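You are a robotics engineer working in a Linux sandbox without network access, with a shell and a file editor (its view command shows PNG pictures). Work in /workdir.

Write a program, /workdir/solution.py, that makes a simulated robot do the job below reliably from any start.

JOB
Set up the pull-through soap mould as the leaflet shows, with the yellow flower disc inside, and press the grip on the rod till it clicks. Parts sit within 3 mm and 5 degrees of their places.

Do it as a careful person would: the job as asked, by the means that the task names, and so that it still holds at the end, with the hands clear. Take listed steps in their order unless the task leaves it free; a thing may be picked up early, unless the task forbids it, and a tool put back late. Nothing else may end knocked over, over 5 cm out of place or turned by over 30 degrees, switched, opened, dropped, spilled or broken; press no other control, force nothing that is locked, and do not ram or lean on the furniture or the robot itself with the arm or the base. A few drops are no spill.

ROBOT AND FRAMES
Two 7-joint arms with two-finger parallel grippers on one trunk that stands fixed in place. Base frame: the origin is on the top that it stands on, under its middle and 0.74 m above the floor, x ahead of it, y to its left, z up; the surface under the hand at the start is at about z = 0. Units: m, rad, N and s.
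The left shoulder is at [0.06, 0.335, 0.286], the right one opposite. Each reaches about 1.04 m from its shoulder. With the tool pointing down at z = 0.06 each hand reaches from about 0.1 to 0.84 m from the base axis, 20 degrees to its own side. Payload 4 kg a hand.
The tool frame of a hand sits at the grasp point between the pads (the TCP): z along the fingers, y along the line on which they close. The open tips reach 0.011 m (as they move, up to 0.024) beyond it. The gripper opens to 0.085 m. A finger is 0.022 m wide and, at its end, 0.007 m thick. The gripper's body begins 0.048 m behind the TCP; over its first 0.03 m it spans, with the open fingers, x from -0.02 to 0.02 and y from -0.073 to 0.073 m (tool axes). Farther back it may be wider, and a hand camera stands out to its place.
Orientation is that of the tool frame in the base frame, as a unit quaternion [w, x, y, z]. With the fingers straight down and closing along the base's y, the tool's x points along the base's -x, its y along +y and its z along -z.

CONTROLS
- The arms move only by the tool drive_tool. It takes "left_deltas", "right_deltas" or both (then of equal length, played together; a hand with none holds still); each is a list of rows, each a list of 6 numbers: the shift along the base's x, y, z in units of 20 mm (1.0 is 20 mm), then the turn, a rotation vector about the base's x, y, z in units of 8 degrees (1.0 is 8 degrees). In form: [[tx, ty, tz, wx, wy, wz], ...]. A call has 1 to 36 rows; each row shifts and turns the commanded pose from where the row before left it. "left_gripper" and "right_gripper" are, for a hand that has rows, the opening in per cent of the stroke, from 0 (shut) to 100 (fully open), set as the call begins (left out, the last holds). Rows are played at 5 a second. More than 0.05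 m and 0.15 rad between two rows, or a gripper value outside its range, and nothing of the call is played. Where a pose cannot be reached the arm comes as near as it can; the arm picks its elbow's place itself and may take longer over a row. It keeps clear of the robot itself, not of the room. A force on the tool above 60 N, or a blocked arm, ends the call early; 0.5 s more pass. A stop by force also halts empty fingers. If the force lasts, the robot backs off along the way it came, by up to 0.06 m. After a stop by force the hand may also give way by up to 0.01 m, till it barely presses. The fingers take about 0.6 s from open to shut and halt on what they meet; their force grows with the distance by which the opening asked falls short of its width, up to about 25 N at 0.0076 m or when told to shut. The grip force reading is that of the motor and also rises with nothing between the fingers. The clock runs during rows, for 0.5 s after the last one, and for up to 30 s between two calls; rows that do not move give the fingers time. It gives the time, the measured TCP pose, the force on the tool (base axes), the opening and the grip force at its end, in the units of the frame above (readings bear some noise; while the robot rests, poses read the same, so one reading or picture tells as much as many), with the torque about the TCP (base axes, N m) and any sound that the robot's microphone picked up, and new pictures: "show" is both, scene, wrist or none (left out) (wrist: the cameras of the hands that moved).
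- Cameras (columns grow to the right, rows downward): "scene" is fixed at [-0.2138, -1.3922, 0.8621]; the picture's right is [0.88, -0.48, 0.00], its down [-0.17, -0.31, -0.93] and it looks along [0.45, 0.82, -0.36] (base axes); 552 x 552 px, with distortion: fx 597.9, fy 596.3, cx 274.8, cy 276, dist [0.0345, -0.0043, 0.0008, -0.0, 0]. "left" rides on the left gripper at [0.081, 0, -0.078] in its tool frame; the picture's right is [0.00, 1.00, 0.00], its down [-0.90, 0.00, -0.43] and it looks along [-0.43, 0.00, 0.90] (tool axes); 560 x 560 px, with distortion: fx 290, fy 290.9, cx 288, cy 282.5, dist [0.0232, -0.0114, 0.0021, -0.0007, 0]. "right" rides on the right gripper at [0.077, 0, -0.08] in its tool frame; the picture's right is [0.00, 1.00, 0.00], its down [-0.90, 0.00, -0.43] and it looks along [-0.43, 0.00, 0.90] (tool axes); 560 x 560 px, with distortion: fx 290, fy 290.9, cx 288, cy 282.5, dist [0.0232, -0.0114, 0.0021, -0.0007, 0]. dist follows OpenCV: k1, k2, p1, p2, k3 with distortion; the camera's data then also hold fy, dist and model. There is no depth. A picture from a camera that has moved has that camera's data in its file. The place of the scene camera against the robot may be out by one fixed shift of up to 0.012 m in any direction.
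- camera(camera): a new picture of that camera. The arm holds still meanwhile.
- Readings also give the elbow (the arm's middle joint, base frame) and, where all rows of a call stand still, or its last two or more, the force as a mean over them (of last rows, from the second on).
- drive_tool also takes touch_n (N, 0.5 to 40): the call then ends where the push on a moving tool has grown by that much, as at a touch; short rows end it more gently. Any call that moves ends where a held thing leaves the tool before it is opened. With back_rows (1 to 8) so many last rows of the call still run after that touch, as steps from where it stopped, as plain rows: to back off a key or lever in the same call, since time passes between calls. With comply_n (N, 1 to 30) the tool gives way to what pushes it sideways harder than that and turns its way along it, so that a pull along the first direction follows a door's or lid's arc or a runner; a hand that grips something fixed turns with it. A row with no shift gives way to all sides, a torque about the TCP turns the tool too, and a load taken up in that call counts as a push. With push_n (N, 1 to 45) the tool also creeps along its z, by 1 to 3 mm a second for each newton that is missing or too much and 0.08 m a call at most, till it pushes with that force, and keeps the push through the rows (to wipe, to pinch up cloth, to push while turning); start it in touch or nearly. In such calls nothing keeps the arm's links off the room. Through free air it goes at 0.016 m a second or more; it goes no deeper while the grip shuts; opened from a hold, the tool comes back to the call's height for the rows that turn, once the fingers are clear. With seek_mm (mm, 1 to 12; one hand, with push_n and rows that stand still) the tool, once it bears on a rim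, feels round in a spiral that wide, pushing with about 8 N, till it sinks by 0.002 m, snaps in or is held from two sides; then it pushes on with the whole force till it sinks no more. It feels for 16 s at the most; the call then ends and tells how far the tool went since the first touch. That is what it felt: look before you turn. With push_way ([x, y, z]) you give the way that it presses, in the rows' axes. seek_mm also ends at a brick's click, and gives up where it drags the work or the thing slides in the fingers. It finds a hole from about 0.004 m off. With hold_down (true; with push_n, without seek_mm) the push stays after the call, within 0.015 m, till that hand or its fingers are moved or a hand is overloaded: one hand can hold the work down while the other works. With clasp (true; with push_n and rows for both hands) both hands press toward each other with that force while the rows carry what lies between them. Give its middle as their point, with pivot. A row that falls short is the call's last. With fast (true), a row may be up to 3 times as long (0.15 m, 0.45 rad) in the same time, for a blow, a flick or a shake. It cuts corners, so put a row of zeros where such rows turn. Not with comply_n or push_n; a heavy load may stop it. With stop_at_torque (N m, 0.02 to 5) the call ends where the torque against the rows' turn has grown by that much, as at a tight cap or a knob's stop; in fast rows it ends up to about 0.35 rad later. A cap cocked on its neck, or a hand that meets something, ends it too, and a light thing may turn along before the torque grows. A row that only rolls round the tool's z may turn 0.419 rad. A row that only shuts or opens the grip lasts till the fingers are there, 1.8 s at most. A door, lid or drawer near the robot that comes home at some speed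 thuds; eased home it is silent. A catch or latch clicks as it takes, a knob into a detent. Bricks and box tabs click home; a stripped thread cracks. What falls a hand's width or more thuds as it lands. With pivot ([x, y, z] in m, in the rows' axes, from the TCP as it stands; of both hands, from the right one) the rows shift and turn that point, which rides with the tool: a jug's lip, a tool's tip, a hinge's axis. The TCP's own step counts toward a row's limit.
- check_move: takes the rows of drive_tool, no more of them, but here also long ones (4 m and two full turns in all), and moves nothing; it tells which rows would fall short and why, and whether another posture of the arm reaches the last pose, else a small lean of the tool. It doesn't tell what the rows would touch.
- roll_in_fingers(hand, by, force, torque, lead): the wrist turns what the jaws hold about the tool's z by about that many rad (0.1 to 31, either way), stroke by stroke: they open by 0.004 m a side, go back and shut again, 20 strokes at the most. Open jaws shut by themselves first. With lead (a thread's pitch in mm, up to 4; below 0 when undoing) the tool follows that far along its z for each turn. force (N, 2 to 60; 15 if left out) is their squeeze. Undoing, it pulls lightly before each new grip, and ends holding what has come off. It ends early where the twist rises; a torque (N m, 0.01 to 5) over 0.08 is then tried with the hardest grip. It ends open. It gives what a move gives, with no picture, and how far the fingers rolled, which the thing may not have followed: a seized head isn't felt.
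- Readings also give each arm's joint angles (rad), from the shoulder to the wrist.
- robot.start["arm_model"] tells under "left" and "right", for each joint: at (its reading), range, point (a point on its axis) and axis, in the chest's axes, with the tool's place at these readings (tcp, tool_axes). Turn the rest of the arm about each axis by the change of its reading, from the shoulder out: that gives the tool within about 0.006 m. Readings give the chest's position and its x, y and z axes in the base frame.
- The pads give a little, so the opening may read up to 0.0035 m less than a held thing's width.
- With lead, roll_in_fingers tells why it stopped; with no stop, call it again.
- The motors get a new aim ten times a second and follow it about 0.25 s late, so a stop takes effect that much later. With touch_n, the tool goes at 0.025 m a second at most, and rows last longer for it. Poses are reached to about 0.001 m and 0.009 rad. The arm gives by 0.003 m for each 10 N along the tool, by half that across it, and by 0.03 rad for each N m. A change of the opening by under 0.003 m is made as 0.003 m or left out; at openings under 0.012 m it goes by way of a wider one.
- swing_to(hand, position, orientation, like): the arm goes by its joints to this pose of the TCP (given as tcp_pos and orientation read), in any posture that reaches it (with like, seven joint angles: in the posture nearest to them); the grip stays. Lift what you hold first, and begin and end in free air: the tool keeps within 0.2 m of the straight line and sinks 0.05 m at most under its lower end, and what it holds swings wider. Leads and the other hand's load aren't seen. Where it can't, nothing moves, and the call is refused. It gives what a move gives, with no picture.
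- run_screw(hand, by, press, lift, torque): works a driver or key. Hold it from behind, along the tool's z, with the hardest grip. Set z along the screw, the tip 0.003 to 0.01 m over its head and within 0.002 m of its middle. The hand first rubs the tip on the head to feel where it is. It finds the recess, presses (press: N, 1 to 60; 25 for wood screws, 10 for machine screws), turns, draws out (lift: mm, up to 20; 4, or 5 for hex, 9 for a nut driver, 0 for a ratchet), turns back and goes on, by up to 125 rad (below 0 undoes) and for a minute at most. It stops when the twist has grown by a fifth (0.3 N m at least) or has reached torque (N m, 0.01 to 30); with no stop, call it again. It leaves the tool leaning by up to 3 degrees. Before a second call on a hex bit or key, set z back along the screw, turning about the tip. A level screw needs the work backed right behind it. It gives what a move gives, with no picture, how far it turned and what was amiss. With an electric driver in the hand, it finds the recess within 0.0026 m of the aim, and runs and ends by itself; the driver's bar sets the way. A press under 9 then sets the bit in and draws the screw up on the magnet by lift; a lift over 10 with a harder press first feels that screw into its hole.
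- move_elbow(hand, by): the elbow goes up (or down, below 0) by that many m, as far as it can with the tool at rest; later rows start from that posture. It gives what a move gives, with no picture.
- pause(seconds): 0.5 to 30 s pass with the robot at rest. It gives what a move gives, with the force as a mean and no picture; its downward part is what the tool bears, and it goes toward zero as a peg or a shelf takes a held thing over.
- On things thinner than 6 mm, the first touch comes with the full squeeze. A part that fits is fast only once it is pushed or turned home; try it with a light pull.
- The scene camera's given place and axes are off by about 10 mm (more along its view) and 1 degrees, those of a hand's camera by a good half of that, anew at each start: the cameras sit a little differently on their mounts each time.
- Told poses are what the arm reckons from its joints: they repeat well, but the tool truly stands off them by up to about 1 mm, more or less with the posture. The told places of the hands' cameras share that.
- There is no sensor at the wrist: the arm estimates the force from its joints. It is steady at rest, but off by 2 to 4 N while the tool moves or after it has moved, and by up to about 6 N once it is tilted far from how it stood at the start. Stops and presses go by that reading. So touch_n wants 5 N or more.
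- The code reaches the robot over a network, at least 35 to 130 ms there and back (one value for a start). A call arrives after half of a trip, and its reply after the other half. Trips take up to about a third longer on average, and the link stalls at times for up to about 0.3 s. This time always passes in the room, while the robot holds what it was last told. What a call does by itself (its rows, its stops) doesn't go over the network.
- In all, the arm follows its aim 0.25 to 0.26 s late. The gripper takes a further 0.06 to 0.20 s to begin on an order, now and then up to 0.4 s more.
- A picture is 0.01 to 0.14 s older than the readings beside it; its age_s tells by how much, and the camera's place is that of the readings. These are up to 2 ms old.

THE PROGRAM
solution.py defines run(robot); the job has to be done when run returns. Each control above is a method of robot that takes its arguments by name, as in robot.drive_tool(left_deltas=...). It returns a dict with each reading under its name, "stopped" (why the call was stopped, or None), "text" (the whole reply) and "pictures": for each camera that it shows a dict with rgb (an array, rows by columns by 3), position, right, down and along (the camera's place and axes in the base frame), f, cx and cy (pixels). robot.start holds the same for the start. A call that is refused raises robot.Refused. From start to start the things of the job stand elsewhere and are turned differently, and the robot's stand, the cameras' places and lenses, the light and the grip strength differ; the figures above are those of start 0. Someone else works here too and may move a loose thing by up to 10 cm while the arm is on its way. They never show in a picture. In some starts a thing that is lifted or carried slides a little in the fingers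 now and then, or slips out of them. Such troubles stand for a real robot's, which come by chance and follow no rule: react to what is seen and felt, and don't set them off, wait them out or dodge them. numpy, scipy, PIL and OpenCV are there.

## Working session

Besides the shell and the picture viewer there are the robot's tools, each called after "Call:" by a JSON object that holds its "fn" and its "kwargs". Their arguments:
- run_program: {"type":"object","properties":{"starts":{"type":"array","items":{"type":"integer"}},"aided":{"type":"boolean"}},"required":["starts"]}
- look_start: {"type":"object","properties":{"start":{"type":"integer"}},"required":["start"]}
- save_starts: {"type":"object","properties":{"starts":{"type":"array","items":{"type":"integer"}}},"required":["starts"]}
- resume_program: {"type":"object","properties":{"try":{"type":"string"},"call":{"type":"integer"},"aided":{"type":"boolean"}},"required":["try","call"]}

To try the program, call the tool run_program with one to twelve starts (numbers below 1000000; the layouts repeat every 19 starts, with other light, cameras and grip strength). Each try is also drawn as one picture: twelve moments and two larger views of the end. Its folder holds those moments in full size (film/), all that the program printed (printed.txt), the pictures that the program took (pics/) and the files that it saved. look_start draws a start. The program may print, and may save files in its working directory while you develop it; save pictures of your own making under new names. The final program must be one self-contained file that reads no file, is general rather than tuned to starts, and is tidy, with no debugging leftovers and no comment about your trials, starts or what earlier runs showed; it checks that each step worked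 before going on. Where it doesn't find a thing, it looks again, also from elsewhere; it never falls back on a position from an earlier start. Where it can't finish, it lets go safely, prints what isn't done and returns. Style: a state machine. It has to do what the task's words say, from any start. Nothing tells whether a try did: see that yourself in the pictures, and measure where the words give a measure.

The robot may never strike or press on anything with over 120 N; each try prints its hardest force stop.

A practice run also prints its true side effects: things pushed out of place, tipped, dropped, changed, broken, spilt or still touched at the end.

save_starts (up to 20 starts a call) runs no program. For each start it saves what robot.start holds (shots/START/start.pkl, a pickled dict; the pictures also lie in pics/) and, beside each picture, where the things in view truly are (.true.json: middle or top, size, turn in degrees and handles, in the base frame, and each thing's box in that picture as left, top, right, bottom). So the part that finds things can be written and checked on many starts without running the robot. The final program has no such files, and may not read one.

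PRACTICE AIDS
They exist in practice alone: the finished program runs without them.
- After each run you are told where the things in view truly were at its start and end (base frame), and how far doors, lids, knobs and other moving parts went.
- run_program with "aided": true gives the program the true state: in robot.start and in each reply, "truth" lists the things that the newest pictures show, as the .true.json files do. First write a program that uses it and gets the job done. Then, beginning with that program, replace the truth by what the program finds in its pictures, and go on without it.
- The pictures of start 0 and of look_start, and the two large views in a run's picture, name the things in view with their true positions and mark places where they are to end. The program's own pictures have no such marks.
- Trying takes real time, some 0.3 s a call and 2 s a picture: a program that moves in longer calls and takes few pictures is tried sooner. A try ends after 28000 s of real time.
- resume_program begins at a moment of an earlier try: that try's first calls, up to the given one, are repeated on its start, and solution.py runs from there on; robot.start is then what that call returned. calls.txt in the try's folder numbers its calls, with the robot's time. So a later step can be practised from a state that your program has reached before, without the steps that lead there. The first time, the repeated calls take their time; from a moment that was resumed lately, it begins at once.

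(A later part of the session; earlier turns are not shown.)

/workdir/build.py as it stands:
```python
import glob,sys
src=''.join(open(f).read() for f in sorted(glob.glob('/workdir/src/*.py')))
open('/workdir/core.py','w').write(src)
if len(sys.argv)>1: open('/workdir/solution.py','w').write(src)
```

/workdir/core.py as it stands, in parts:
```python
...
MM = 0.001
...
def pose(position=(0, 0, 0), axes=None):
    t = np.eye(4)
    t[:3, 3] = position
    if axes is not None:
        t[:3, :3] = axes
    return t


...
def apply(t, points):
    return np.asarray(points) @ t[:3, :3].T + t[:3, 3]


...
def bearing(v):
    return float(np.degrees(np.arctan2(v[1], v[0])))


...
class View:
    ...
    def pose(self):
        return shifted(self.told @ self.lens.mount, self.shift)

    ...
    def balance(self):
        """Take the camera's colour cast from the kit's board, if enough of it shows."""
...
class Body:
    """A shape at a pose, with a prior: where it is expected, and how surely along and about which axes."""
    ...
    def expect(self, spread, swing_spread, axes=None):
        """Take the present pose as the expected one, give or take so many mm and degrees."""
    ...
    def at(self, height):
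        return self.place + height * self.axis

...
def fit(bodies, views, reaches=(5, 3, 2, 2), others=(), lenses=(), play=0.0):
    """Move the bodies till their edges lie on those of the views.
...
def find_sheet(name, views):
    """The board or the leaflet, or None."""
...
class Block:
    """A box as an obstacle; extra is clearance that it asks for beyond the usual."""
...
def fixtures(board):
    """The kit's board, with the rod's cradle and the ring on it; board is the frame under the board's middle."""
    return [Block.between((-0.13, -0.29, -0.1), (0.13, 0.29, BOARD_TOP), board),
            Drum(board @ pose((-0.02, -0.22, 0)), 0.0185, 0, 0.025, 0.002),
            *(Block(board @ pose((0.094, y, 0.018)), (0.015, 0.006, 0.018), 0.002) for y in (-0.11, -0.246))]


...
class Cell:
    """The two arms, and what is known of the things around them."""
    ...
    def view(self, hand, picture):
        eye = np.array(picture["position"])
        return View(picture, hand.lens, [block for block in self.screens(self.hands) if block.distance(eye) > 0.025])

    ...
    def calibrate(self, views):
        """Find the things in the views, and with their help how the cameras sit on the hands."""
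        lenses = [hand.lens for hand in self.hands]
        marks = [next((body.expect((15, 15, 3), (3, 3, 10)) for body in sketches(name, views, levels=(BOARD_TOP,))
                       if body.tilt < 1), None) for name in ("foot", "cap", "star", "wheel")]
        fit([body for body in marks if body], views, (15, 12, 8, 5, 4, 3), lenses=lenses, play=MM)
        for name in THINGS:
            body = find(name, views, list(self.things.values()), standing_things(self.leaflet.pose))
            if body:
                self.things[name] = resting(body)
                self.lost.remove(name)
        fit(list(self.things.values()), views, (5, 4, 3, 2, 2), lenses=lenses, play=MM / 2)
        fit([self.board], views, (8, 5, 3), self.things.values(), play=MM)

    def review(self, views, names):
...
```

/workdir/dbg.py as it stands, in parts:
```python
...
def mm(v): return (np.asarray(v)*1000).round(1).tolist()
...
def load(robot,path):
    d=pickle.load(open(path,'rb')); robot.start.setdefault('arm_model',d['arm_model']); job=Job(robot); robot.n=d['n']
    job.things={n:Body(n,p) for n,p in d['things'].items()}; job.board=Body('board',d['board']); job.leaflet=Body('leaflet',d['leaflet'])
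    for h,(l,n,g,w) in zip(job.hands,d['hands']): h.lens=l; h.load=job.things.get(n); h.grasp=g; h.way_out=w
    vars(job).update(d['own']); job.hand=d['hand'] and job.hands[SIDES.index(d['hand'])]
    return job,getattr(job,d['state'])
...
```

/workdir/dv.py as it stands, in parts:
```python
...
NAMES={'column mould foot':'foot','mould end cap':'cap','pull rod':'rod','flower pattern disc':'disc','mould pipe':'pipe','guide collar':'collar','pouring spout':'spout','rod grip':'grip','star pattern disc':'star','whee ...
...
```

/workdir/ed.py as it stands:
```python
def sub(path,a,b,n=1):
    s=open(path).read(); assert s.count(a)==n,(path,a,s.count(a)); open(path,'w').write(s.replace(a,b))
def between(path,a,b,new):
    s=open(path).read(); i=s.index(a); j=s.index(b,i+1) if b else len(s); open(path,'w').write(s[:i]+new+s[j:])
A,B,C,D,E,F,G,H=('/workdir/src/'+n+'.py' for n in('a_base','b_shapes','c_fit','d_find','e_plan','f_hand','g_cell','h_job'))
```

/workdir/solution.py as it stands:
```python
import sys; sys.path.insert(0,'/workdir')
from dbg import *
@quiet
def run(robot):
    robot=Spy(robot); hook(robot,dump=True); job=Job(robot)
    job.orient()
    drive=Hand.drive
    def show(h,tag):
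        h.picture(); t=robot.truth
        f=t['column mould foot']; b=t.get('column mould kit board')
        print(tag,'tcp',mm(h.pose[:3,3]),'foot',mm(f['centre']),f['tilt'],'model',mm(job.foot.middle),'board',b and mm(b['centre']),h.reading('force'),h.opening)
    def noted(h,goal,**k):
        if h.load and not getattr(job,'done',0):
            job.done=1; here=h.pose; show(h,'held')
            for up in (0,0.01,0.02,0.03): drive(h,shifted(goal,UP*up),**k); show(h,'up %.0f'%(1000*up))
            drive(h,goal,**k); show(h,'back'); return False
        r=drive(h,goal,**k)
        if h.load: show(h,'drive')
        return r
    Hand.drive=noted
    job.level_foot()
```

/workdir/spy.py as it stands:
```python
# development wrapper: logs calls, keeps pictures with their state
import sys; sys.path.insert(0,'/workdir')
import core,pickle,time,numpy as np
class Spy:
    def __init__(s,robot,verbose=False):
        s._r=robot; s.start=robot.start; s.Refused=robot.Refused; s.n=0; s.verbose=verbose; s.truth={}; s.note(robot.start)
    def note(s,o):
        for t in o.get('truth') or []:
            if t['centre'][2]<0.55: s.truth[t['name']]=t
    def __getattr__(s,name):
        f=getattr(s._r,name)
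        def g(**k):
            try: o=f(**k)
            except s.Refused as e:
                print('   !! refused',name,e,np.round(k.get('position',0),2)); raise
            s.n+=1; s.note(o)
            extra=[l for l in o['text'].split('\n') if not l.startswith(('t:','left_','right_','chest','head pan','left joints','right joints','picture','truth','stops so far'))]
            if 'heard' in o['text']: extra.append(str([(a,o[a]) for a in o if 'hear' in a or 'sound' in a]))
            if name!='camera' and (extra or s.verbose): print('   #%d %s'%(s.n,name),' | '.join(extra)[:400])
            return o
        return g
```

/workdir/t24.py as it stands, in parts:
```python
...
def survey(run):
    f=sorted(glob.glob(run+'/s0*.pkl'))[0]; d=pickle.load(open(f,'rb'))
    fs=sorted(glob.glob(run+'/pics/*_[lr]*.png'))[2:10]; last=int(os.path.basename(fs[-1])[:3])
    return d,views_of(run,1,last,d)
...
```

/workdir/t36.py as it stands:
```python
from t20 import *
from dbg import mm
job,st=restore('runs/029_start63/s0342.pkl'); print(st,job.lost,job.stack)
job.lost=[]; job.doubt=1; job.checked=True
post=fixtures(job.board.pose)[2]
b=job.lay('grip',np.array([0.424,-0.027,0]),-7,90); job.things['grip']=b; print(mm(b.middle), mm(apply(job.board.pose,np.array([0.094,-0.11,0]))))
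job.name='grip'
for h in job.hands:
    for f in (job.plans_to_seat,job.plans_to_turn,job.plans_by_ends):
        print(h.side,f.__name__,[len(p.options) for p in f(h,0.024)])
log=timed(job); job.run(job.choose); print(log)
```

```bash
cd /workdir && sed -n 1,150p src/c_fit.py; cat t24.py | head -50
```

```text
# ----------------------------------------------------------------------------
# Pictures, and fitting shapes to their edges
# ----------------------------------------------------------------------------

def hidden(eye, points, screens, bodies=()):
    """Which points lie behind one of the screens (blocks) or bodies."""
    rays, distance = unit(points - eye), np.linalg.norm(points - eye, axis=1)
    covered = np.zeros(len(points), bool)

    def passing(middle, radius):
        gap = norm(middle - eye)
        return np.flatnonzero(rays @ (middle - eye) >= (np.sqrt(gap ** 2 - radius ** 2) if gap > radius else -gap))

    for block in screens:
        near = passing(block.frame[:3, 3], norm(block.half) + MM)
        if len(near):
            entry = box_entry(apply(block.inward, eye), rays[near] @ block.frame[:3, :3], block.half + MM / 2)
            covered[near] |= entry < distance[near]
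    for body in bodies:
        near = passing(body.middle, np.hypot(body.shape.radius, body.shape.height / 2))
        if len(near):
            entry = body.shape.hit(apply(inverse(body.pose), eye), rays[near] @ body.pose[:3, :3])
            covered[near] |= entry < distance[near] - MM
    return covered


class Lens:
    """What a camera's data leave out: how it truly sits on its mount, and its colour cast."""

    def __init__(self):
        self.mount, self.cast = np.eye(4), np.zeros(2)


class View:
    """A hand camera's picture; screens are the blocks that hide things in it."""

    def __init__(self, picture, lens, screens):
        self.image = picture["rgb"].astype(np.float32)
        axes = np.stack([picture[k] for k in ("right", "down", "along")], axis=1)
        self.told = pose(picture["position"], Rotation.from_matrix(axes).as_matrix())
        self.matrix = np.array([[picture["f"], 0, picture["cx"]], [0, picture["fy"], picture["cy"]], [0, 0, 1]])
        self.distortion = np.array(picture["dist"], float)
        self.lens, self.screens, self.shift = lens, screens, np.zeros(3)
        logs = np.log(cv2.GaussianBlur(self.image, (0, 0), 0.8) + 8)
        self.tint, self.brightness = logs[..., ::2] - logs[..., 1:2], logs.mean(axis=2)
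        self.grid = np.mgrid[2:self.image.shape[0]:4, 2:self.image.shape[1]:4][::-1].reshape(2, -1).T
        self.likenesses = {}

    @property
    def pose(self):
        return shifted(self.told @ self.lens.mount, self.shift)

    def project(self, points):
        """Pixels of points; those far outside the field of view land outside the picture."""
        local = apply(inverse(self.pose), points)
        x, y = np.moveaxis(np.clip(local[..., :2] / np.maximum(local[..., 2:], 1e-6), -1.6, 1.6), -1, 0)
        k1, k2, p1, p2, k3 = self.distortion
        r = x * x + y * y
        gain = 1 + np.minimum(r, 2.5) * (k1 + np.minimum(r, 2.5) * (k2 + np.minimum(r, 2.5) * k3))
        bent = np.stack([x * gain + 2 * p1 * x * y + p2 * (r + 2 * x * x),
                         y * gain + p1 * (r + 2 * y * y) + 2 * p2 * x * y], axis=-1)
        return bent * np.diag(self.matrix)[:2] + self.matrix[:2, 2]

    def rays(self, pixels):
        flat = cv2.undistortPoints(np.array(pixels, float).reshape(-1, 1, 2), self.matrix, self.distortion)[:, 0]
        return unit(np.c_[flat, np.ones(len(flat))]) @ self.pose[:3, :3].T

    def within(self, pixels, margin=0):
        return ((pixels >= margin) & (pixels <= np.array(self.image.shape[1::-1]) - 1 - margin)).all(axis=-1)

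    def hidden(self, points, others=()):
        return hidden(self.pose[:3, 3], points, self.screens, others)

    def likeness(self, name):
        """How much each pixel looks like the thing, from 0 to 1."""
        if name not in self.likenesses:
            self.likenesses[name] = self.streaks() if name == "rod" else self.coloured(*COLOURS[name])
        return self.likenesses[name]

    def coloured(self, a, b, width, brightnesses):
        a, b = np.float32(a), np.float32(b)
        offset = self.tint - np.float32(self.lens.cast + a)
        share = np.clip(offset @ (b - a) / ((b - a) @ (b - a)), 0, 1)
        square = ((offset - share[..., None] * (b - a)) ** 2).sum(axis=2) / (width ** 2 + 2 * np.exp(-2 * self.brightness))
        beyond = (self.brightness - np.clip(self.brightness, *brightnesses)) / 0.15
        return np.minimum(1.3 * np.exp(-(square + beyond ** 2) / 2), 1)

    def streaks(self):
        """Thin stripes that are greyer than both their sides; that is how bright steel shows."""
        colour = np.linalg.norm(self.tint - np.float32(self.lens.cast), axis=2)
        around = cv2.morphologyEx(colour, cv2.MORPH_CLOSE, cv2.getStructuringElement(cv2.MORPH_ELLIPSE, (15, 15)))
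        depth = (around - colour) / (around + 0.15) * (self.brightness > 3)
        return np.clip((depth - np.maximum(0.15, 0.4 * cv2.dilate(depth, np.ones((7, 7))))) / 0.2, 0, 1)

    def votes(self, name, others=()):
        """How much each pixel speaks for the thing (1) or against it (-1); 0 where the bench is hidden."""
        eye, rays = self.pose[:3, 3], self.rays(self.grid)
        bench = eye + rays * ((0.012 - eye[2]) / np.minimum(rays[:, 2], -0.1))[:, None]
        seen = (rays[:, 2] < -0.1) & ~self.hidden(bench, others)
        seen = cv2.resize(seen.reshape(-1, len(np.unique(self.grid[:, 0]))).astype(np.float32), self.image.shape[1::-1])
        seen[[0, -1]] = seen[:, [0, -1]] = 0
        return (2 * self.likeness(name) - 1) * seen

    def balance(self):
        """Take the camera's colour cast from the kit's board, if enough of it shows."""
        green = np.mean(COLOURS["board"][:2], axis=0)
        below = self.grid[self.rays(self.grid)[:, 2] < -0.8]
        tints, cast = self.tint[below[:, 1], below[:, 0]] - green, np.zeros(2)
        for width in (0.15, 0.08, 0.05):
            near = np.linalg.norm(tints - cast, axis=1) < width
            if near.sum() < 300:
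                return
            cast = np.median(tints[near], axis=0)
        self.lens.cast = cast


def sample(image, pixels):
    flat = pixels.reshape(len(pixels), -1, 2).astype(np.float32)
    values = cv2.remap(image, flat, None, cv2.INTER_LINEAR, borderMode=cv2.BORDER_REPLICATE)
    return values.reshape(pixels.shape[:-1] + image.shape[2:])


class Body:
    """A shape at a pose, with a prior: where it is expected, and how surely along and about which axes."""

    def __init__(self, name, where, spread=(30, 30, 30), swing_spread=(30, 30, 30), axes=None):
        self.name, self.shape, self.pose = name, SHAPES[name], where.copy()
        self.support, self.seen = 0.0, 0
        self.expect(spread, swing_spread, axes)

    def expect(self, spread, swing_spread, axes=None):
        """Take the present pose as the expected one, give or take so many mm and degrees."""
        axes = np.eye(3) if axes is None else axes
        self.expected = self.pose.copy()
        self.certainty = np.zeros((6, 6))
        self.certainty[:3, :3] = axes / (np.array(spread) * MM) ** 2 @ axes.T
        self.certainty[3:, 3:] = axes / np.radians(swing_spread) ** 2 @ axes.T
        return self

    @property
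    def place(self):
        return self.pose[:3, 3]

    @property
    def axis(self):
        return self.pose[:3, 2]

    @property
# false positives of find() when the true thing is blanked out
from dv import *
import glob,json,sys,os
from PIL import Image
np.set_printoptions(suppress=True,linewidth=200,precision=3)
def views_of(run,first,last,d):
    lens=dict(zip(SIDES,[h[0] for h in d['hands']])); out=[]
    for f in sorted(glob.glob(run+'/pics/*.png')):
        n,side=os.path.basename(f)[:-4].split('_')
        if side=='scene' or not first<=int(n)<=last: continue
        p=json.load(open(f[:-4]+'.json')); p['rgb']=np.array(Image.open(f).convert('RGB'))
        v=View(p,lens[side],[])
        cam=pose([0.081,0,-0.078] if side=='left' else [0.077,0,-0.08],Rotation.from_matrix(np.array([[0,1,0],[-0.902,0,-0.431],[-0.431,0,0.902]]).T).as_matrix())
        tool=v.told@inverse(cam)
        v.screens=[b for b in [Block(tool@fr,h) for fr,h in hand_boxes(0.085)]+standing_things(d['leaflet']) if b.distance(v.told[:3,3])>0.025]
        out.append(v)
    return out
def survey(run):
    f=sorted(glob.glob(run+'/s0*.pkl'))[0]; d=pickle.load(open(f,'rb'))
    fs=sorted(glob.glob(run+'/pics/*_[lr]*.png'))[2:10]; last=int(os.path.basename(fs[-1])[:3])
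    return d,views_of(run,1,last,d)
def one(run):
    d,views=survey(run); things={n:Body(n,p) for n,p in d['things'].items()}; out=[]
    fixed=standing_things(d['leaflet'])+fixtures(d['board'])[1:]
    for name in ('cap','spout','disc','pipe','collar','grip','rod'):
        if name not in things: continue
        true=things[name]; others=[b for n,b in things.items() if n!=name]
        fit([true],best_views(true,views,4),(2,),others); s='%s %-6s true %.2f/%d'%(run[5:],name,true.support,true.seen)
        ghost=Body(name,true.pose); ghost.name='ghost'
        trials=sketches(name,views,others+[ghost])
        for b in trials: fit([b.expect((12,12,5),(15,15,15))],best_views(b,views,4),(7,5,3,2,2),others+[ghost],play=MM)
        for b in trials:
            if b.support>0.27 and b.lowest>-0.003 and norm(b.middle-true.middle)>0.03:
                pen=min(o.distance(apply(b.pose,b.shape.skin)).min() for o in fixed+[x for t in others for x in solids(t)])
                s+=' | FALSE %.2f/%d at %s tilt %.0f low %.0f pen %.0f'%(b.support,b.seen,b.middle,b.tilt,b.lowest*1000,pen*1000)
        out.append(s)
    return '\n'.join(out)
if __name__=='__main__':
    from multiprocessing import Pool
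    for o in Pool(2).imap(one,sys.argv[1:]): print(o,flush=True)
```

```bash
cd /workdir && export OMP_NUM_THREADS=1 OPENBLAS_NUM_THREADS=1; cat > t38.py <<'EOF'
from t24 import *
from dbg import mm,NAMES
import time
def one(r):
    pk=sorted(glob.glob(r+'/s0*.pkl')); fk=sorted(glob.glob(r+'/fit*.pkl'))
    if not pk or not fk: return r
    t=pickle.load(open(fk[0],'rb'))['truth']; b=t['column mould kit board']; l=t.get('leaflet')
    d,views=survey(r); things=[Body(n,p) for n,p in d['things'].items()]
    e=lambda B:'%s %.1f'%(mm(B[:3,3]-b['centre'])[:2],bearing(B[:3,0])-b['yaw']-90)
    el=lambda L:'%s %.1f'%(mm(apply(L,np.array([0,0,.1625]))-l['centre'])[:2],bearing(L[:3,1])-l['yaw']-180) if l else '-'
    t0=time.time(); B=find_sheet('board',views); s='%s old %s | new %s s%.2f'%(r[5:],e(d['board']),e(B.pose),B.support)
    fit([B],views,(8,5,3),things,play=MM); s+=' -> %s s%.2f %.1fs'%(e(B.pose),B.support,time.time()-t0)
    return s+' | leaflet '+el(d['leaflet'])
if __name__=='__main__':
    from multiprocessing import Pool
    for o in Pool(2).imap(one,sorted(glob.glob('runs/02[4789]_*'))): print(o,flush=True)
EOF
python3 t38.py
```

```text
024_start10 old [-2.6, 0.9] -0.0 | new [-2.5, 1.2] 0.0 s0.50 -> [-2.6, 1.0] -0.0 s0.52 0.5s | leaflet [-0.3, -1.2] -0.0
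024_start2 old [-2.1, -0.3] 0.3 | new [-0.4, -0.0] 0.6 s0.37 -> [-2.1, -0.6] 0.4 s0.49 0.6s | leaflet [-3.2, -5.7] 0.0
024_start5 old [-1.2, -0.2] 0.0 | new [-0.4, 0.8] 0.1 s0.46 -> [-1.2, 0.4] 0.1 s0.49 0.6s | leaflet [-6.4, -5.0] -0.4
024_start7 old [-1.9, -0.4] -0.0 | new [-1.6, -1.2] -0.0 s0.48 -> [-1.9, -0.4] -0.0 s0.53 0.5s | leaflet [-2.1, -0.8] 0.1
027_start0 old [-1.7, -0.1] -0.0 | new [28.6, -0.4] -0.1 s0.29 -> [29.3, -0.3] -0.1 s0.37 0.6s | leaflet [-11.4, 0.8] 0.5
027_start1 old [-0.0, 1.5] 0.4 | new [-0.1, 1.0] 0.5 s0.49 -> [-1.1, 1.5] 0.5 s0.52 0.5s | leaflet [-2.4, 4.4] 0.4
027_start12 old [0.7, -0.7] 0.2 | new [-1.2, -0.3] 0.1 s0.47 -> [-1.7, -0.5] 0.1 s0.57 0.5s | leaflet [7.5, 2.0] 0.4
027_start15 old [1.7, -1.2] -0.5 | new [-0.4, -0.9] 0.1 s0.51 -> [-0.4, -0.9] 0.1 s0.53 0.5s | leaflet [2.9, -8.8] 0.1
027_start17 old [-0.1, -1.2] -0.4 | new [1.7, -1.3] -0.4 s0.48 -> [0.8, -1.2] -0.5 s0.49 0.5s | leaflet [-0.9, -0.5] 0.1
027_start3 old [-0.8, 0.1] 0.1 | new [-0.3, 0.5] 0.0 s0.54 -> [-1.3, 0.2] 0.0 s0.54 0.6s | leaflet [-1.8, -0.6] 0.2
027_start4 old [-0.8, -0.5] -0.0 | new [1.6, -0.5] -0.0 s0.53 -> [0.9, -0.5] 0.0 s0.53 0.6s | leaflet [-1.8, -2.4] -0.9
027_start8 old [-0.9, -1.7] 0.3 | new [-0.5, -1.0] 0.2 s0.46 -> [-0.9, -0.6] 0.2 s0.55 0.5s | leaflet [0.5, -6.6] -0.0
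028_start58 old [9.3, 0.4] 8.5 | new [1.9, -1.3] 0.1 s0.46 -> [0.4, -1.2] 0.2 s0.52 0.5s | leaflet [0.3, 6.5] 0.0
028_start63 old [-0.5, -1.0] 0.5 | new [0.7, -1.1] 0.2 s0.51 -> [-1.1, -0.8] 0.3 s0.54 0.6s | leaflet [-1.9, 4.5] 0.7
028_start66 old [-1.1, 0.6] 0.4 | new [-0.6, 1.1] 0.3 s0.45 -> [-1.2, 0.6] 0.3 s0.54 0.5s | leaflet [-2.0, -0.5] 0.0
028_start68 old [0.5, 0.3] 0.1 | new [1.3, -0.5] 0.0 s0.56 -> [1.2, 0.6] 0.1 s0.50 0.5s | leaflet [-5.3, 2.3] 0.3
028_start70 old [0.5, 0.4] -0.5 | new [-0.6, 1.0] -0.3 s0.47 -> [-0.8, 1.0] -0.3 s0.54 0.5s | leaflet [2.2, -2.7] 0.3
028_start71 old [0.0, 1.0] 0.3 | new [2.4, 1.3] 0.4 s0.53 -> [0.7, 0.9] 0.3 s0.52 0.5s | leaflet [-0.7, -5.6] -0.5
028_start72 old [-1.6, 1.0] 0.3 | new [-0.6, 1.4] 0.3 s0.53 -> [-1.1, 1.4] 0.3 s0.51 0.5s | leaflet [-3.5, 3.4] 0.2
028_start73 old [1.3, -0.2] 0.3 | new [1.0, -0.2] 0.3 s0.53 -> [1.5, -0.8] 0.3 s0.51 0.5s | leaflet [2.0, 1.5] 0.2
028_start75 old [-0.9, 0.1] -0.0 | new [1.7, -0.2] -0.1 s0.43 -> [0.1, 0.2] -0.0 s0.49 0.5s | leaflet [2.0, -5.9] -0.8
029_start58 old [9.9, 0.9] 8.5 | new [1.7, -1.6] 0.1 s0.46 -> [0.7, -1.6] 0.2 s0.53 0.5s | leaflet [0.3, 6.5] 0.0
029_start63 old [-0.5, -0.9] 0.5 | new [0.6, -0.7] 0.3 s0.51 -> [-1.1, -0.7] 0.3 s0.54 0.5s | leaflet [-1.9, 4.5] 0.7
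029_start68 old [0.6, 0.2] 0.0 | new [1.4, -0.0] -0.0 s0.56 -> [2.8, 0.6] 0.0 s0.50 0.5s | leaflet [-5.3, 2.3] 0.3
029_start75 old [-1.0, -0.1] 0.0 | new [1.8, 0.6] -0.1 s0.43 -> [0.2, 0.2] -0.0 s0.50 0.5s | leaflet [2.0, -5.9] -0.8
029_start78 old [15.8, -3.9] -2.7 | new [-0.2, 0.4] 0.5 s0.44 -> [-1.5, 0.7] 0.5 s0.52 0.5s | leaflet [0.8, -4.1] 0.7
029_start81 old [-1.2, 0.4] 0.2 | new [-0.7, 1.2] 0.2 s0.45 -> [-1.4, 1.4] 0.1 s0.49 0.5s | leaflet [-3.6, -2.0] 0.3
029_start83 old [-1.9, 0.9] -0.0 | new [-1.3, 0.7] -0.1 s0.44 -> [-1.9, 0.9] -0.1 s0.49 0.5s | leaflet [-5.6, 0.3] 0.1
029_start86 old [0.6, 0.6] -0.2 | new [-1.2, 0.1] -0.2 s0.52 -> [-1.8, -0.2] -0.2 s0.54 0.5s | leaflet [-1.5, 4.9] -0.0
```

```bash
cd /workdir && export OMP_NUM_THREADS=1 OPENBLAS_NUM_THREADS=1; python3 - <<'EOF'
from ed import *
sub(G,'''        fit([self.board], views, (8, 5, 3), self.things.values(), play=MM)
''','''        boards = [board for board in (self.board, find_sheet("board", views)) if board]
        for board in boards:
            fit([board], views, (25, 12, 8, 5, 3), self.things.values(), play=MM)
        self.board = max(boards, key=lambda board: board.evidence)
''')
sub(E,"*(Block(board @ pose((0.094, y, 0.018)), (0.015, 0.006, 0.018), 0.002) for y in (-0.11, -0.246))]","*(Block(board @ pose((0.094, y, 0.019)), (0.012, 0.005, 0.019), 0.002) for y in (-0.1165, -0.244))]")
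sub('t38.py','''    fit([B],views,(8,5,3),things,play=MM); s+=''','''    O=Body('board',d['board']).expect((30,30,.1),(.01,.01,5)); fit([O],views,(25,12,8,5,3),things,play=MM); s='%s old %s %.0f | new'%(r[5:],e(O.pose),O.evidence)
    fit([B],views,(25,12,8,5,3),things,play=MM); s+=' %.0f'%B.evidence+''')
EOF
python3 build.py; python3 t38.py | cut -d'|' -f1,2;  python3 t36.py 2>&1 | grep -v "^   step" | tail -30 | cut -c1-600
```

```text
024_start10 old [-2.7, 0.9] -0.0 627 | new 619 -> [-2.7, 0.9] -0.0 s0.53 0.8s 
024_start2 old [-1.5, -0.3] 0.3 515 | new 518 -> [-2.0, -0.4] 0.3 s0.49 0.8s 
024_start5 old [-0.7, 0.4] 0.1 614 | new 619 -> [-1.0, 0.3] 0.1 s0.51 0.9s 
024_start7 old [-1.8, -0.3] -0.0 634 | new 630 -> [-1.8, -0.4] -0.0 s0.52 0.8s 
027_start0 old [-0.9, -0.3] 0.0 558 | new 30 -> [11.0, -0.7] -1.1 s0.27 0.9s 
027_start1 old [-0.2, 1.7] 0.4 628 | new 629 -> [-0.3, 1.7] 0.4 s0.53 0.8s 
027_start12 old [-1.5, -0.6] 0.1 699 | new 699 -> [-1.5, -0.6] 0.1 s0.57 0.8s 
027_start15 old [-0.3, -0.9] 0.1 714 | new 621 -> [0.3, -1.3] 0.1 s0.51 0.9s 
027_start17 old [-0.4, -1.2] -0.4 628 | new 604 -> [-0.9, -1.7] -0.4 s0.50 0.9s 
027_start3 old [-1.0, 0.2] 0.0 685 | new 705 -> [-1.3, 0.2] 0.0 s0.54 0.9s 
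027_start4 old [-0.1, -0.6] 0.0 732 | new 715 -> [0.9, -0.9] 0.0 s0.54 0.9s 
027_start8 old [-0.7, -0.6] 0.2 621 | new 617 -> [-0.6, -1.1] 0.2 s0.55 0.8s 
028_start58 old [11.1, -1.7] 5.5 -207 | new 633 -> [1.0, -1.6] 0.2 s0.54 0.8s 
028_start63 old [-0.4, -0.8] 0.3 736 | new 727 -> [-0.5, -0.8] 0.3 s0.56 0.9s 
028_start66 old [-0.7, 0.6] 0.3 590 | new 593 -> [-1.0, 0.7] 0.3 s0.54 0.8s 
028_start68 old [0.4, -0.2] 0.1 743 | new 733 -> [0.7, -0.6] 0.1 s0.55 0.9s 
028_start70 old [-0.5, 1.5] -0.4 635 | new 645 -> [-0.4, 1.2] -0.4 s0.54 0.9s 
028_start71 old [0.1, 1.1] 0.3 635 | new 624 -> [1.0, 0.6] 0.3 s0.52 0.9s 
028_start72 old [0.0, 1.1] 0.3 720 | new 673 -> [-0.0, 1.3] 0.3 s0.52 0.9s 
028_start73 old [0.9, -0.8] 0.3 818 | new 810 -> [0.4, -1.2] 0.3 s0.58 0.9s 
028_start75 old [0.2, -0.2] 0.0 573 | new 561 -> [0.6, -0.6] -0.0 s0.51 0.8s 
029_start58 old [10.5, -2.2] 5.7 -225 | new 660 -> [1.0, -1.9] 0.2 s0.55 0.9s 
029_start63 old [-1.0, -0.8] 0.4 715 | new 692 -> [-0.9, -1.2] 0.4 s0.54 0.9s 
029_start68 old [1.1, -0.3] 0.0 742 | new 742 -> [1.4, -0.7] 0.0 s0.55 0.9s 
029_start75 old [-0.3, -0.6] 0.0 599 | new 560 -> [0.4, 0.4] 0.0 s0.51 0.8s 
029_start78 old [1.8, -0.4] -0.5 79 | new 601 -> [-1.4, 0.8] 0.5 s0.53 0.9s 
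029_start81 old [-1.3, 0.9] 0.2 548 | new 520 -> [-1.4, 1.2] 0.1 s0.49 0.9s 
029_start83 old [-1.7, 0.9] -0.1 581 | new 579 -> [-1.6, 0.9] -0.1 s0.50 0.9s 
029_start86 old [-0.9, -1.0] -0.2 644 | new 658 -> [-1.2, -1.0] -0.2 s0.55 0.8s 
recover ['grip'] ['cap', 'rod', 'disc', 'pipe', 'collar', 'spout']
[424.0, -27.0, 20.0] [423.4, -39.0, -0.2]
left plans_to_seat []
left plans_to_turn [0, 0]
left plans_by_ends [88]
right plans_to_seat []
right plans_to_turn [0, 0]
right plans_by_ends [72]
   settled grip 90 -> 82 [ 0.261 -0.282  0.012]
   touch False proud -4.0 [0. 0. 0.]
   eased [-0.  0. -6.] [0. 0. 0.]
RESULT grip [0. 0. 0.] 0.0
   eased [-0. -0. -6.] [0. 0. 0.]
RESULT grip [0. 0. 0.] 0.0
   eased [-0.  0. -6.] [0. 0. 0.]
RESULT grip [0. 0. 0.] 0.0
Not done: the grip has not clicked.
['fetch/grip/r 1s', 'set_aside/grip/r 1s', 'recover/grip/r 0s', 'fetch/grip/l 1s', 'carry/grip/l 0s', 'aim/grip/l 1s', 'seat/grip/l 0s', 'press/grip/l 0s', 'inspect/grip/l 0s', 'press/grip/l 0s', 'inspect/grip/l 0s', 'press/grip/l 0s', 'inspect/grip/l 0s', 'finish/None/l 0s']
```

Call:
{"fn": "save_starts", "kwargs": {"starts": [1000,1001,1002,1003,1004,1005,1006,1007,1008,1009,1010,1011,1012,1013,1014,1015,1016,1017,1018,1019]}}

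```text
shots/1000: start.pkl, pics/000_scene.true.json, pics/000_right.true.json, pics/000_left.true.json
shots/1001: start.pkl, pics/000_scene.true.json, pics/000_right.true.json, pics/000_left.true.json
shots/1002: start.pkl, pics/000_scene.true.json, pics/000_right.true.json, pics/000_left.true.json
shots/1003: start.pkl, pics/000_scene.true.json, pics/000_right.true.json, pics/000_left.true.json
shots/1004: start.pkl, pics/000_scene.true.json, pics/000_right.true.json, pics/000_left.true.json
shots/1005: start.pkl, pics/000_scene.true.json, pics/000_right.true.json, pics/000_left.true.json
shots/1006: start.pkl, pics/000_scene.true.json, pics/000_right.true.json, pics/000_left.true.json
shots/1007: start.pkl, pics/000_scene.true.json, pics/000_right.true.json, pics/000_left.true.json
shots/1008: start.pkl, pics/000_scene.true.json, pics/000_right.true.json, pics/000_left.true.json
shots/1009: start.pkl, pics/000_scene.true.json, pics/000_right.true.json, pics/000_left.true.json
shots/1010: start.pkl, pics/000_scene.true.json, pics/000_right.true.json, pics/000_left.true.json
shots/1011: start.pkl, pics/000_scene.true.json, pics/000_right.true.json, pics/000_left.true.json
shots/1012: start.pkl, pics/000_scene.true.json, pics/000_right.true.json, pics/000_left.true.json
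shots/1013: start.pkl, pics/000_scene.true.json, pics/000_right.true.json, pics/000_left.true.json
shots/1014: start.pkl, pics/000_scene.true.json, pics/000_right.true.json, pics/000_left.true.json
shots/1015: start.pkl, pics/000_scene.true.json, pics/000_right.true.json, pics/000_left.true.json
shots/1016: start.pkl, pics/000_scene.true.json, pics/000_right.true.json, pics/000_left.true.json
shots/1017: start.pkl, pics/000_scene.true.json, pics/000_right.true.json, pics/000_left.true.json
shots/1018: start.pkl, pics/000_scene.true.json, pics/000_right.true.json, pics/000_left.true.json
shots/1019: start.pkl, pics/000_scene.true.json, pics/000_right.true.json, pics/000_left.true.json
```

```bash
cd /workdir && export OMP_NUM_THREADS=1 OPENBLAS_NUM_THREADS=1; ls shots | tr '\n' ' '; cat > t39.py <<'EOF'
from mock import *
from dbg import mm
import os
def one(s):
    st=pickle.load(open('shots/%s/start.pkl'%s,'rb'))
    class R: start=st
    c=Cell(R); views=[c.view(h,st['pictures'][h.side]) for h in c.hands]
    for v in views: v.balance()
    B,L=(find_sheet(n,views) for n in('board','leaflet'))
    T=[t for side in('scene','left','right') for t in json.load(open('shots/%s/pics/000_%s.true.json'%(s,side)))['things'] if t['centre'][2]<.5]
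    b=next(t for t in T if 'board' in t['name']); l=next((t for t in T if t['name']=='leaflet'),None)
    return '%s board %s | leaflet %s'%(s,B and '%s %.1f s%.2f'%(mm(B.place-b['centre'])[:2],bearing(B.pose[:3,0])-b['yaw']-90,B.support), L and l and '%s %.1f s%.2f'%(mm(L.at(.1625)-l['centre'])[:2],bearing(L.pose[:3,1])-l['yaw']-180,L.support))
if __name__=='__main__':
    from multiprocessing import Pool
    for o in Pool(2).imap(one,sorted(os.listdir('shots'),key=int)): print(o,flush=True)
EOF
python3 t39.py
```

```text
0 1 10 1000 1001 1002 1003 1004 1005 1006 1007 1008 1009 1010 1011 1012 1013 1014 1015 1016 1017 1018 1019 11 12 13 14 15 16 17 18 2 3 4 5 6 7 8 9 0 board [-11.0, -0.5] 0.2 s0.51 | leaflet [-11.4, 0.8] 0.5 s0.57
1 board [-0.5, 2.1] 0.5 s0.54 | leaflet [-2.4, 4.4] 0.4 s0.64
2 board [-6.8, -1.5] 0.3 s0.71 | leaflet [-3.2, -5.7] 0.0 s0.74
3 board [0.8, -0.7] 0.2 s0.54 | leaflet [-1.8, -0.6] 0.2 s0.62
4 board [-4.5, 0.2] -0.3 s0.80 | leaflet [-1.8, -2.4] -0.9 s0.69
5 board [-4.0, -3.0] -0.2 s0.54 | leaflet [-6.3, -5.0] -0.4 s0.77
6 board [-1.3, 3.6] 0.5 s0.41 | leaflet [-3.2, 2.5] -0.2 s0.71
7 board [0.7, -1.6] -0.1 s0.61 | leaflet [-2.1, -0.8] 0.1 s0.76
8 board [3.4, -5.8] 0.4 s0.50 | leaflet [0.5, -6.6] -0.0 s0.67
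9 board [-1.2, -5.5] 0.8 s0.62 | leaflet [-0.3, -2.5] 0.2 s0.69
10 board [-1.1, -1.0] 0.2 s0.55 | leaflet [-0.3, -1.2] -0.0 s0.67
11 board [-3.6, -5.7] -0.1 s0.58 | leaflet [-2.8, -6.5] 0.2 s0.66
12 board [3.5, -0.3] 0.4 s0.80 | leaflet [7.5, 2.0] 0.4 s0.83
13 board [-1.6, -4.3] -0.7 s0.59 | leaflet [-1.5, -8.5] -0.5 s0.65
14 board [-4.0, -1.8] 1.0 s0.50 | leaflet [-0.3, 2.1] 0.6 s0.65
15 board [6.0, -6.0] -1.6 s0.27 | leaflet [2.9, -8.8] 0.1 s0.66
16 board [-4.4, 0.5] -0.2 s0.75 | leaflet [-0.8, -2.3] -0.4 s0.79
17 board [0.1, -2.6] -0.4 s0.56 | leaflet [-0.9, -0.5] 0.1 s0.79
18 board [6.9, 2.4] 0.1 s0.46 | leaflet [-0.9, -5.9] -0.6 s0.68
1000 board [-8.4, -3.8] -0.2 s0.68 | leaflet [-6.1, -6.6] -0.5 s0.67
1001 board [-6.7, -3.7] 0.0 s0.62 | leaflet [-5.9, -4.2] 0.2 s0.61
1002 board [-4.6, -2.2] 0.4 s0.55 | leaflet [-1.2, -2.2] -0.0 s0.83
1003 board [-2.9, 4.8] 0.4 s0.64 | leaflet [-1.4, 2.6] 0.5 s0.71
1004 board [-2.2, -7.4] 0.8 s0.34 | leaflet [-3.5, -8.2] 0.2 s0.48
1005 board [1.3, -0.2] -0.8 s0.58 | leaflet [1.3, -1.0] -0.3 s0.78
1006 board [13.3, 0.7] -0.6 s0.30 | leaflet [2.8, -4.2] -0.6 s0.59
1007 board [0.1, -6.1] 0.0 s0.61 | leaflet [0.0, -6.2] 0.0 s0.65
1008 board [0.6, -1.0] 1.1 s0.33 | leaflet [0.1, 5.2] 0.3 s0.59
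1009 board [1.4, -0.2] 1.0 s0.54 | leaflet [-0.7, -1.8] 0.6 s0.64
1010 board [-1.4, 1.2] 0.3 s0.70 | leaflet [-2.4, 3.0] 0.1 s0.75
1011 board [-4.1, 2.8] -0.0 s0.67 | leaflet [1.1, 0.1] 0.4 s0.35
1012 board [-2.9, -4.2] -0.0 s0.56 | leaflet [-3.5, -3.4] 0.0 s0.54
1013 board [0.0, -4.0] 0.3 s0.60 | leaflet [0.3, -9.0] 0.1 s0.63
1014 board [1.2, 7.2] -0.9 s0.40 | leaflet [2.2, 5.4] 1.0 s0.43
1015 board [5.0, -3.5] 0.4 s0.55 | leaflet [3.7, -4.3] -0.3 s0.69
1016 board [1.4, -0.8] 0.1 s0.52 | leaflet [-1.8, -0.5] -0.5 s0.66
1017 board [1.5, 0.1] -0.5 s0.61 | leaflet [3.2, -2.0] -0.1 s0.58
1018 board [-2.6, -0.1] 1.7 s0.29 | leaflet [-4.0, 1.5] 0.6 s0.76
1019 board [-6.5, -3.3] -0.2 s0.79 | leaflet [-3.2, -2.6] -0.4 s0.63
```

```bash
cd /workdir && cat src/a_base.py; sed -n 1,60p src/e_plan.py; cat build.py
```

```text
import collections
import contextlib
import copy
import itertools

import cv2
import numpy as np
from scipy.optimize import minimize
from scipy.spatial.transform import Rotation

MM = 0.001
UP = np.array([0.0, 0.0, 1.0])
SIDES = ("left", "right")
RANDOM = np.random.default_rng(0)


# ----------------------------------------------------------------------------
# Poses (4 x 4 matrices in the base frame)
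# ----------------------------------------------------------------------------

def unit(v):
    return v / np.maximum(np.linalg.norm(v, axis=-1, keepdims=True), 1e-12)


def norm(v):
    return float(np.linalg.norm(v))


def rotation(vector):
    return cv2.Rodrigues(np.asarray(vector, float))[0]


def rotation_vector(matrix):
    return Rotation.from_matrix(matrix).as_rotvec()


def about(axis, degrees):
    return rotation(np.eye(3)["xyz".index(axis)] * np.radians(degrees))


def pose(position=(0, 0, 0), axes=None):
    t = np.eye(4)
    t[:3, 3] = position
    if axes is not None:
        t[:3, :3] = axes
    return t


def inverse(t):
    return pose(-t[:3, :3].T @ t[:3, 3], t[:3, :3].T)


def apply(t, points):
    return np.asarray(points) @ t[:3, :3].T + t[:3, 3]


def shifted(t, by):
    return pose(t[:3, 3] + by, t[:3, :3])


def swing(a, b):
    """The shortest rotation that takes direction a to direction b."""
    axis = np.cross(a, b)
    if norm(axis) < 1e-9:
        return np.eye(3) if a @ b > 0 else rotation(np.pi * unit(np.cross(a, a[[1, 2, 0]] + [0.1, 0.2, 0.4])))
    return rotation(unit(axis) * np.arctan2(norm(axis), a @ b))


def angle(a, b):
    return float(np.degrees(np.arctan2(norm(np.cross(a, b)), a @ b)))


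def heading(degrees):
    return np.array([np.cos(np.radians(degrees)), np.sin(np.radians(degrees)), 0.0])


def bearing(v):
    return float(np.degrees(np.arctan2(v[1], v[0])))


def leaning(azimuth, lean):
    """Tool axes with the camera toward azimuth and the hand leaning that way."""
    return about("z", azimuth) @ about("y", lean) @ np.diag([1.0, -1.0, -1.0])


# ----------------------------------------------------------------------------
# The robot's shape and kinematics
# ----------------------------------------------------------------------------

STROKE = 0.085
CAMERA_PLACE = np.array([0.077, 0.0, -0.08])
CAMERA_VIEW = np.array([-0.431, 0.0, 0.902])


def fingertip(opening):
    """How far the fingertips reach beyond the TCP at this opening."""
    return np.sqrt(0.0575 ** 2 - (opening / 2 - 0.0057) ** 2) - 0.033


def hand_boxes(opening):
    """The hand as boxes (pose in the tool frame, half sizes); the two pads come first."""
    def box(centre, half):
        return pose(centre), np.array(half)

    def bar(a, b, width, thickness):
        a, b = np.array(a), np.array(b)
        return pose((a + b) / 2, swing(UP, unit(b - a))), np.array([width, thickness, norm(b - a) / 2])

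    w, tip = opening / 2, fingertip(opening)
    knuckle = np.arctan2(-0.0061, 0.0315) + 0.8 * (1 - opening / STROKE)
    y, z = 0.0306 + 0.032 * np.cos(knuckle), -0.0835 + 0.032 * np.sin(knuckle)
    boxes = [box((0, s * (w + 0.00375), tip - 0.019), (0.011, 0.00375, 0.019)) for s in (1, -1)]
    for s in (1, -1):
        boxes += [box((0, s * (w + 0.0105), tip - 0.032), (0.009, 0.0035, 0.017)),
                  box((0, s * (w + 0.0165), tip - 0.048), (0.0135, 0.0145, 0.009)),
                  bar((0, s * 0.0132, -0.0775), (0, s * (w + 0.0075), tip - 0.041), 0.0195, 0.006),
                  bar((0, s * y, z - 0.005), (0, s * (w + 0.0255), tip - 0.047), 0.012, 0.0065),
                  bar((0, s * 0.0306, -0.0835), (0, s * y, z), 0.012, 0.007)]
    return boxes + [box((0, 0, -0.059), (0.014, 0.022, 0.011)),
                    box((0, 0, -0.083), (0.016, 0.04, 0.015)),
                    box((0, 0, -0.121), (0.0375, 0.0375, 0.024)),
                    box((-0.041, 0, -0.1), (0.011, 0.018, 0.017)),
                    (pose((0.075, 0, -0.094), about("y", -25.5)), np.array([0.014, 0.02, 0.014])),
                    bar((0.08, 0, -0.095), (0.035, 0, -0.12), 0.006, 0.006),
                    box((0.05, 0, -0.153), (0.022, 0.046, 0.014))]


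def box_points(frame, half, pitch):
    """Points on the surface of a box."""
    steps = [np.linspace(-h, h, int(np.ceil(2 * h / pitch)) + 1) for h in half]
    grid = np.array(list(itertools.product(*steps)))
    return apply(frame, grid[(np.abs(grid) >= half - 1e-9).any(axis=1)])


class Kinematics:
    """Forward and inverse kinematics of one arm, for many postures at a time."""

    def __init__(self, start, side):
        model = start["arm_model"][side]
        chest = pose(start["chest position"], np.array(start["chest axes"]).T)
        self.rest = np.array(model["at"])
        self.limits = np.array(model["range"])
        self.points = apply(chest, model["point"])
        self.axes = unit(np.array(model["axis"]) @ chest[:3, :3].T)
        self.tool = chest @ pose(model["tcp"], Rotation.from_matrix(np.array(model["tool_axes"]).T).as_matrix())
        self.skew = np.array([np.cross(np.eye(3), a) for a in self.axes])
        tool, points, axes = (a[0] for a in self.forward(np.zeros((1, 7))))
        self.shoulder = np.r_[points[0, :2], points[1, 2]]
        self.lengths = np.diff([points[1, 2], points[3, 2], points[5, 2], tool[2, 3]])
        self.signs = np.sign(np.r_[axes[::2, 2], axes[1::2, 1]])[[0, 4, 1, 5, 2, 6, 3]]
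        self.zero_axes = tool[:3, :3]

    def forward(self, q):
        """Tool poses, and a point and the axis of each joint."""
        d = (q - self.rest)[:, :, None, None]
        turns = np.eye(3) + np.sin(d) * self.skew + (1 - np.cos(d)) * (self.skew @ self.skew)
        r, t = np.broadcast_to(np.eye(3), (len(q), 3, 3)), np.zeros((len(q), 3))
        points, axes = np.empty((len(q), 7, 3)), np.empty((len(q), 7, 3))
        for i in range(7):
            points[:, i], axes[:, i] = r @ self.points[i] + t, r @ self.axes[i]
            r = r @ turns[:, i]
            t = points[:, i] - r @ self.points[i]
        tool = np.tile(np.eye(4), (len(q), 1, 1))
        tool[:, :3, :3], tool[:, :3, 3] = r @ self.tool[:3, :3], r @ self.tool[:3, 3] + t
        return tool, points, axes

    def follow(self, q, goals, rounds=4):
        """Postures at the goals by the least joint motion, as the arm itself moves."""
        for _ in range(rounds):
            tool, points, axes = self.forward(q)
            turn = Rotation.from_matrix(goals[:, :3, :3] @ tool[:, :3, :3].transpose(0, 2, 1)).as_rotvec()
            error = np.hstack([goals[:, :3, 3] - tool[:, :3, 3], turn])
            jt = np.concatenate([np.cross(axes, tool[:, None, :3, 3] - points), axes], axis=2)
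            q = q + (jt @ np.linalg.solve(jt.transpose(0, 2, 1) @ jt + 1e-5 * np.eye(6), error[..., None]))[..., 0]
        return q, np.abs(error).max(axis=1) < 0.002

    def slack(self, q):
        """The least distance of any joint from the ends of its range."""
        return np.minimum(q - self.limits[:, 0], self.limits[:, 1] - q).min(axis=-1)

    def solve(self, goals, swivels=(0, -15, 15, -30, 30, -50, 50)):
        """Postures for tool poses, taking shoulder and wrist as ball joints.

        Gives the postures that lie within the joints' ranges, the index of the
        goal of each, and by how many degrees its elbow is swung from the top.
        """
        upper, fore, hand = self.lengths
        index, swivel = (a.ravel() for a in np.meshgrid(np.arange(len(goals)), swivels, indexing="ij"))
        reach = goals[index, :3, 3] - hand * goals[index, :3, 2] - self.shoulder
        span = np.linalg.norm(reach, axis=1, keepdims=True)
        along = reach / span
        top = unit(UP - along * along[:, 2:])
        out = top * np.cos(np.radians(swivel))[:, None] + np.cross(along, top) * np.sin(np.radians(swivel))[:, None]
        foot = (upper ** 2 - fore ** 2 + span ** 2) / (2 * span)
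        elbow = foot * along + np.sqrt(np.maximum(upper ** 2 - foot ** 2, 0)) * out
        z = unit(elbow)
        y = unit(np.cross(out, along))
        arm = np.stack([np.cross(y, z), y, z], axis=2)
        z = unit(reach - elbow)
        forearm = np.stack([np.cross(y, z), y, z], axis=2)
        bend = np.arccos(np.clip(np.sum(arm[:, :, 2] * z, axis=1), -1, 1))
        wrist = forearm.transpose(0, 2, 1) @ goals[index, :3, :3] @ self.zero_axes.T

        def ball(m, s):
            return np.stack([np.arctan2(s * m[:, 1, 2], s * m[:, 0, 2]), s * np.arccos(np.clip(m[:, 2, 2], -1, 1)),
                             np.arctan2(s * m[:, 2, 1], -s * m[:, 2, 0])], axis=1)

        q = np.vstack([np.hstack([ball(arm, a), bend[:, None], ball(wrist, b)])
                       for a in (1, -1) for b in (1, -1)]) * self.signs
        good = (self.slack(q) > 0.05) & np.tile(span[:, 0] < upper + fore - 0.01, 4)
        return q[good], np.tile(index, 4)[good], np.tile(swivel, 4)[good]

    def links(self, q):
        """Tool poses, and the arm from the shoulder to the flange as balls (centres, radii)."""
        tool, p, a = self.forward(q)
        flange = tool[:, :3, 3] - 0.17 * tool[:, :3, 2]

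        def chain(u, v, n):
            return [u + (v - u) * k / n for k in range(1, n)]

        balls = (chain(p[:, 1], p[:, 3], 8) + [p[:, 3] + 0.03 * a[:, 3], p[:, 3] - 0.03 * a[:, 3]]
                 + chain(p[:, 3], p[:, 5], 7) + [p[:, 5] + 0.025 * a[:, 5], p[:, 5] - 0.025 * a[:, 5]]
                 + chain(p[:, 5], flange, 4) + [flange])
        radii = np.array([0.058] * 7 + [0.058] * 2 + [0.052] * 6 + [0.047] * 2 + [0.052, 0.048, 0.044, 0.044])
        return tool, np.stack(balls, axis=1), radii


# ----------------------------------------------------------------------------
# Obstacles and paths
# ----------------------------------------------------------------------------

class Block:
    """A box as an obstacle; extra is clearance that it asks for beyond the usual."""

    def __init__(self, frame, half, extra=0.0):
        self.frame, self.inward, self.half, self.extra = frame, inverse(frame), np.array(half), extra

    @classmethod
    def between(cls, low, high, frame=np.eye(4), extra=0.0):
        low, high = np.array(low), np.array(high)
        return cls(frame @ pose((low + high) / 2), (high - low) / 2, extra)

    def distance(self, points):
        over = np.abs(apply(self.inward, points)) - self.half
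        return np.linalg.norm(np.maximum(over, 0), axis=-1) + np.minimum(over.max(axis=-1), 0) - self.extra


class Drum:
    """A cylinder along the z of its frame as an obstacle."""

    def __init__(self, frame, radius, low, high, extra=0.0):
        self.inward = inverse(frame @ pose(UP * (low + high) / 2))
        self.radius, self.half, self.extra = radius, (high - low) / 2, extra

    def distance(self, points):
        local = apply(self.inward, points)
        out, over = np.hypot(local[..., 0], local[..., 1]) - self.radius, np.abs(local[..., 2]) - self.half
        return np.hypot(np.maximum(out, 0), np.maximum(over, 0)) + np.minimum(np.maximum(out, over), 0) - self.extra


class Balls:
    """An arm's links as an obstacle."""

    def __init__(self, centres, radii):
        self.centres, self.radii = centres, radii

    def distance(self, points):
        square = (points ** 2).sum(axis=-1)[..., None] - 2 * points @ self.centres.T + (self.centres ** 2).sum(axis=-1)
        return (np.sqrt(np.maximum(square, 0)) - self.radii).min(axis=-1)


def solids(body, extra=0.0):
    """A body as obstacles."""
    shape = body.shape
    drums = [Drum(body.pose, r * MM, low * MM, high * MM, extra)
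             for r, low, high in DRUMS.get(body.name, [(shape.radius / MM, 0, shape.height / MM)])]
    return drums if shape.plate is None else drums + [Block.between(*shape.plate, body.pose, extra)]


def hand_points(opening, pitch):
    """Points on the hand's surface in the tool frame."""
    return np.vstack([box_points(frame, half, pitch * (1 if half.min() < 0.012 else 1.6))
                      for frame, half in hand_boxes(opening)])


import glob,sys
src=''.join(open(f).read() for f in sorted(glob.glob('/workdir/src/*.py')))
open('/workdir/core.py','w').write(src)
if len(sys.argv)>1: open('/workdir/solution.py','w').write(src)
```

```bash
cd /workdir && awk 'length>120{print FILENAME":"FNR": "length}' src/*.py; python3 -m pyflakes core.py 2>&1 | head; python3 - <<'EOF'
import ast,re,collections
src=open('/workdir/core.py').read(); t=ast.parse(src)
words=collections.Counter(re.findall(r'[A-Za-z_]\w*',src))
for n in ast.walk(t):
    if isinstance(n,(ast.FunctionDef,ast.ClassDef)) and words[n.name]<2: print('unused',n.name)
    if isinstance(n,ast.Name) and isinstance(n.ctx,ast.Store) and words[n.id]<2: print('unused var',n.id,n.lineno)
for f in ast.walk(t):
    if isinstance(f,ast.FunctionDef):
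        st={n.id for n in ast.walk(f) if isinstance(n,ast.Name) and isinstance(n.ctx,ast.Store)}|{a.arg for a in f.args.args}; ld={n.id for n in ast.walk(f) if isinstance(n,ast.Name) and isinstance(n.ctx,ast.Load)}
        u=st-ld-{'_','self'}
        if u: print(f.name,u)
EOF
```

```text
src/b_shapes.py:32: 125
src/c_fit.py:86: 123
src/c_fit.py:211: 124
src/c_fit.py:277: 121
src/d_find.py:47: 133
src/d_find.py:50: 126
src/d_find.py:60: 122
src/d_find.py:153: 124
src/f_hand.py:144: 144
src/f_hand.py:148: 128
src/g_cell.py:77: 122
src/g_cell.py:108: 122
src/h_job.py:33: 123
src/h_job.py:35: 127
src/h_job.py:37: 125
src/h_job.py:276: 128
src/h_job.py:404: 122
src/h_job.py:511: 122
src/h_job.py:537: 127
src/h_job.py:546: 124
python3.13: No module named pyflakes
```

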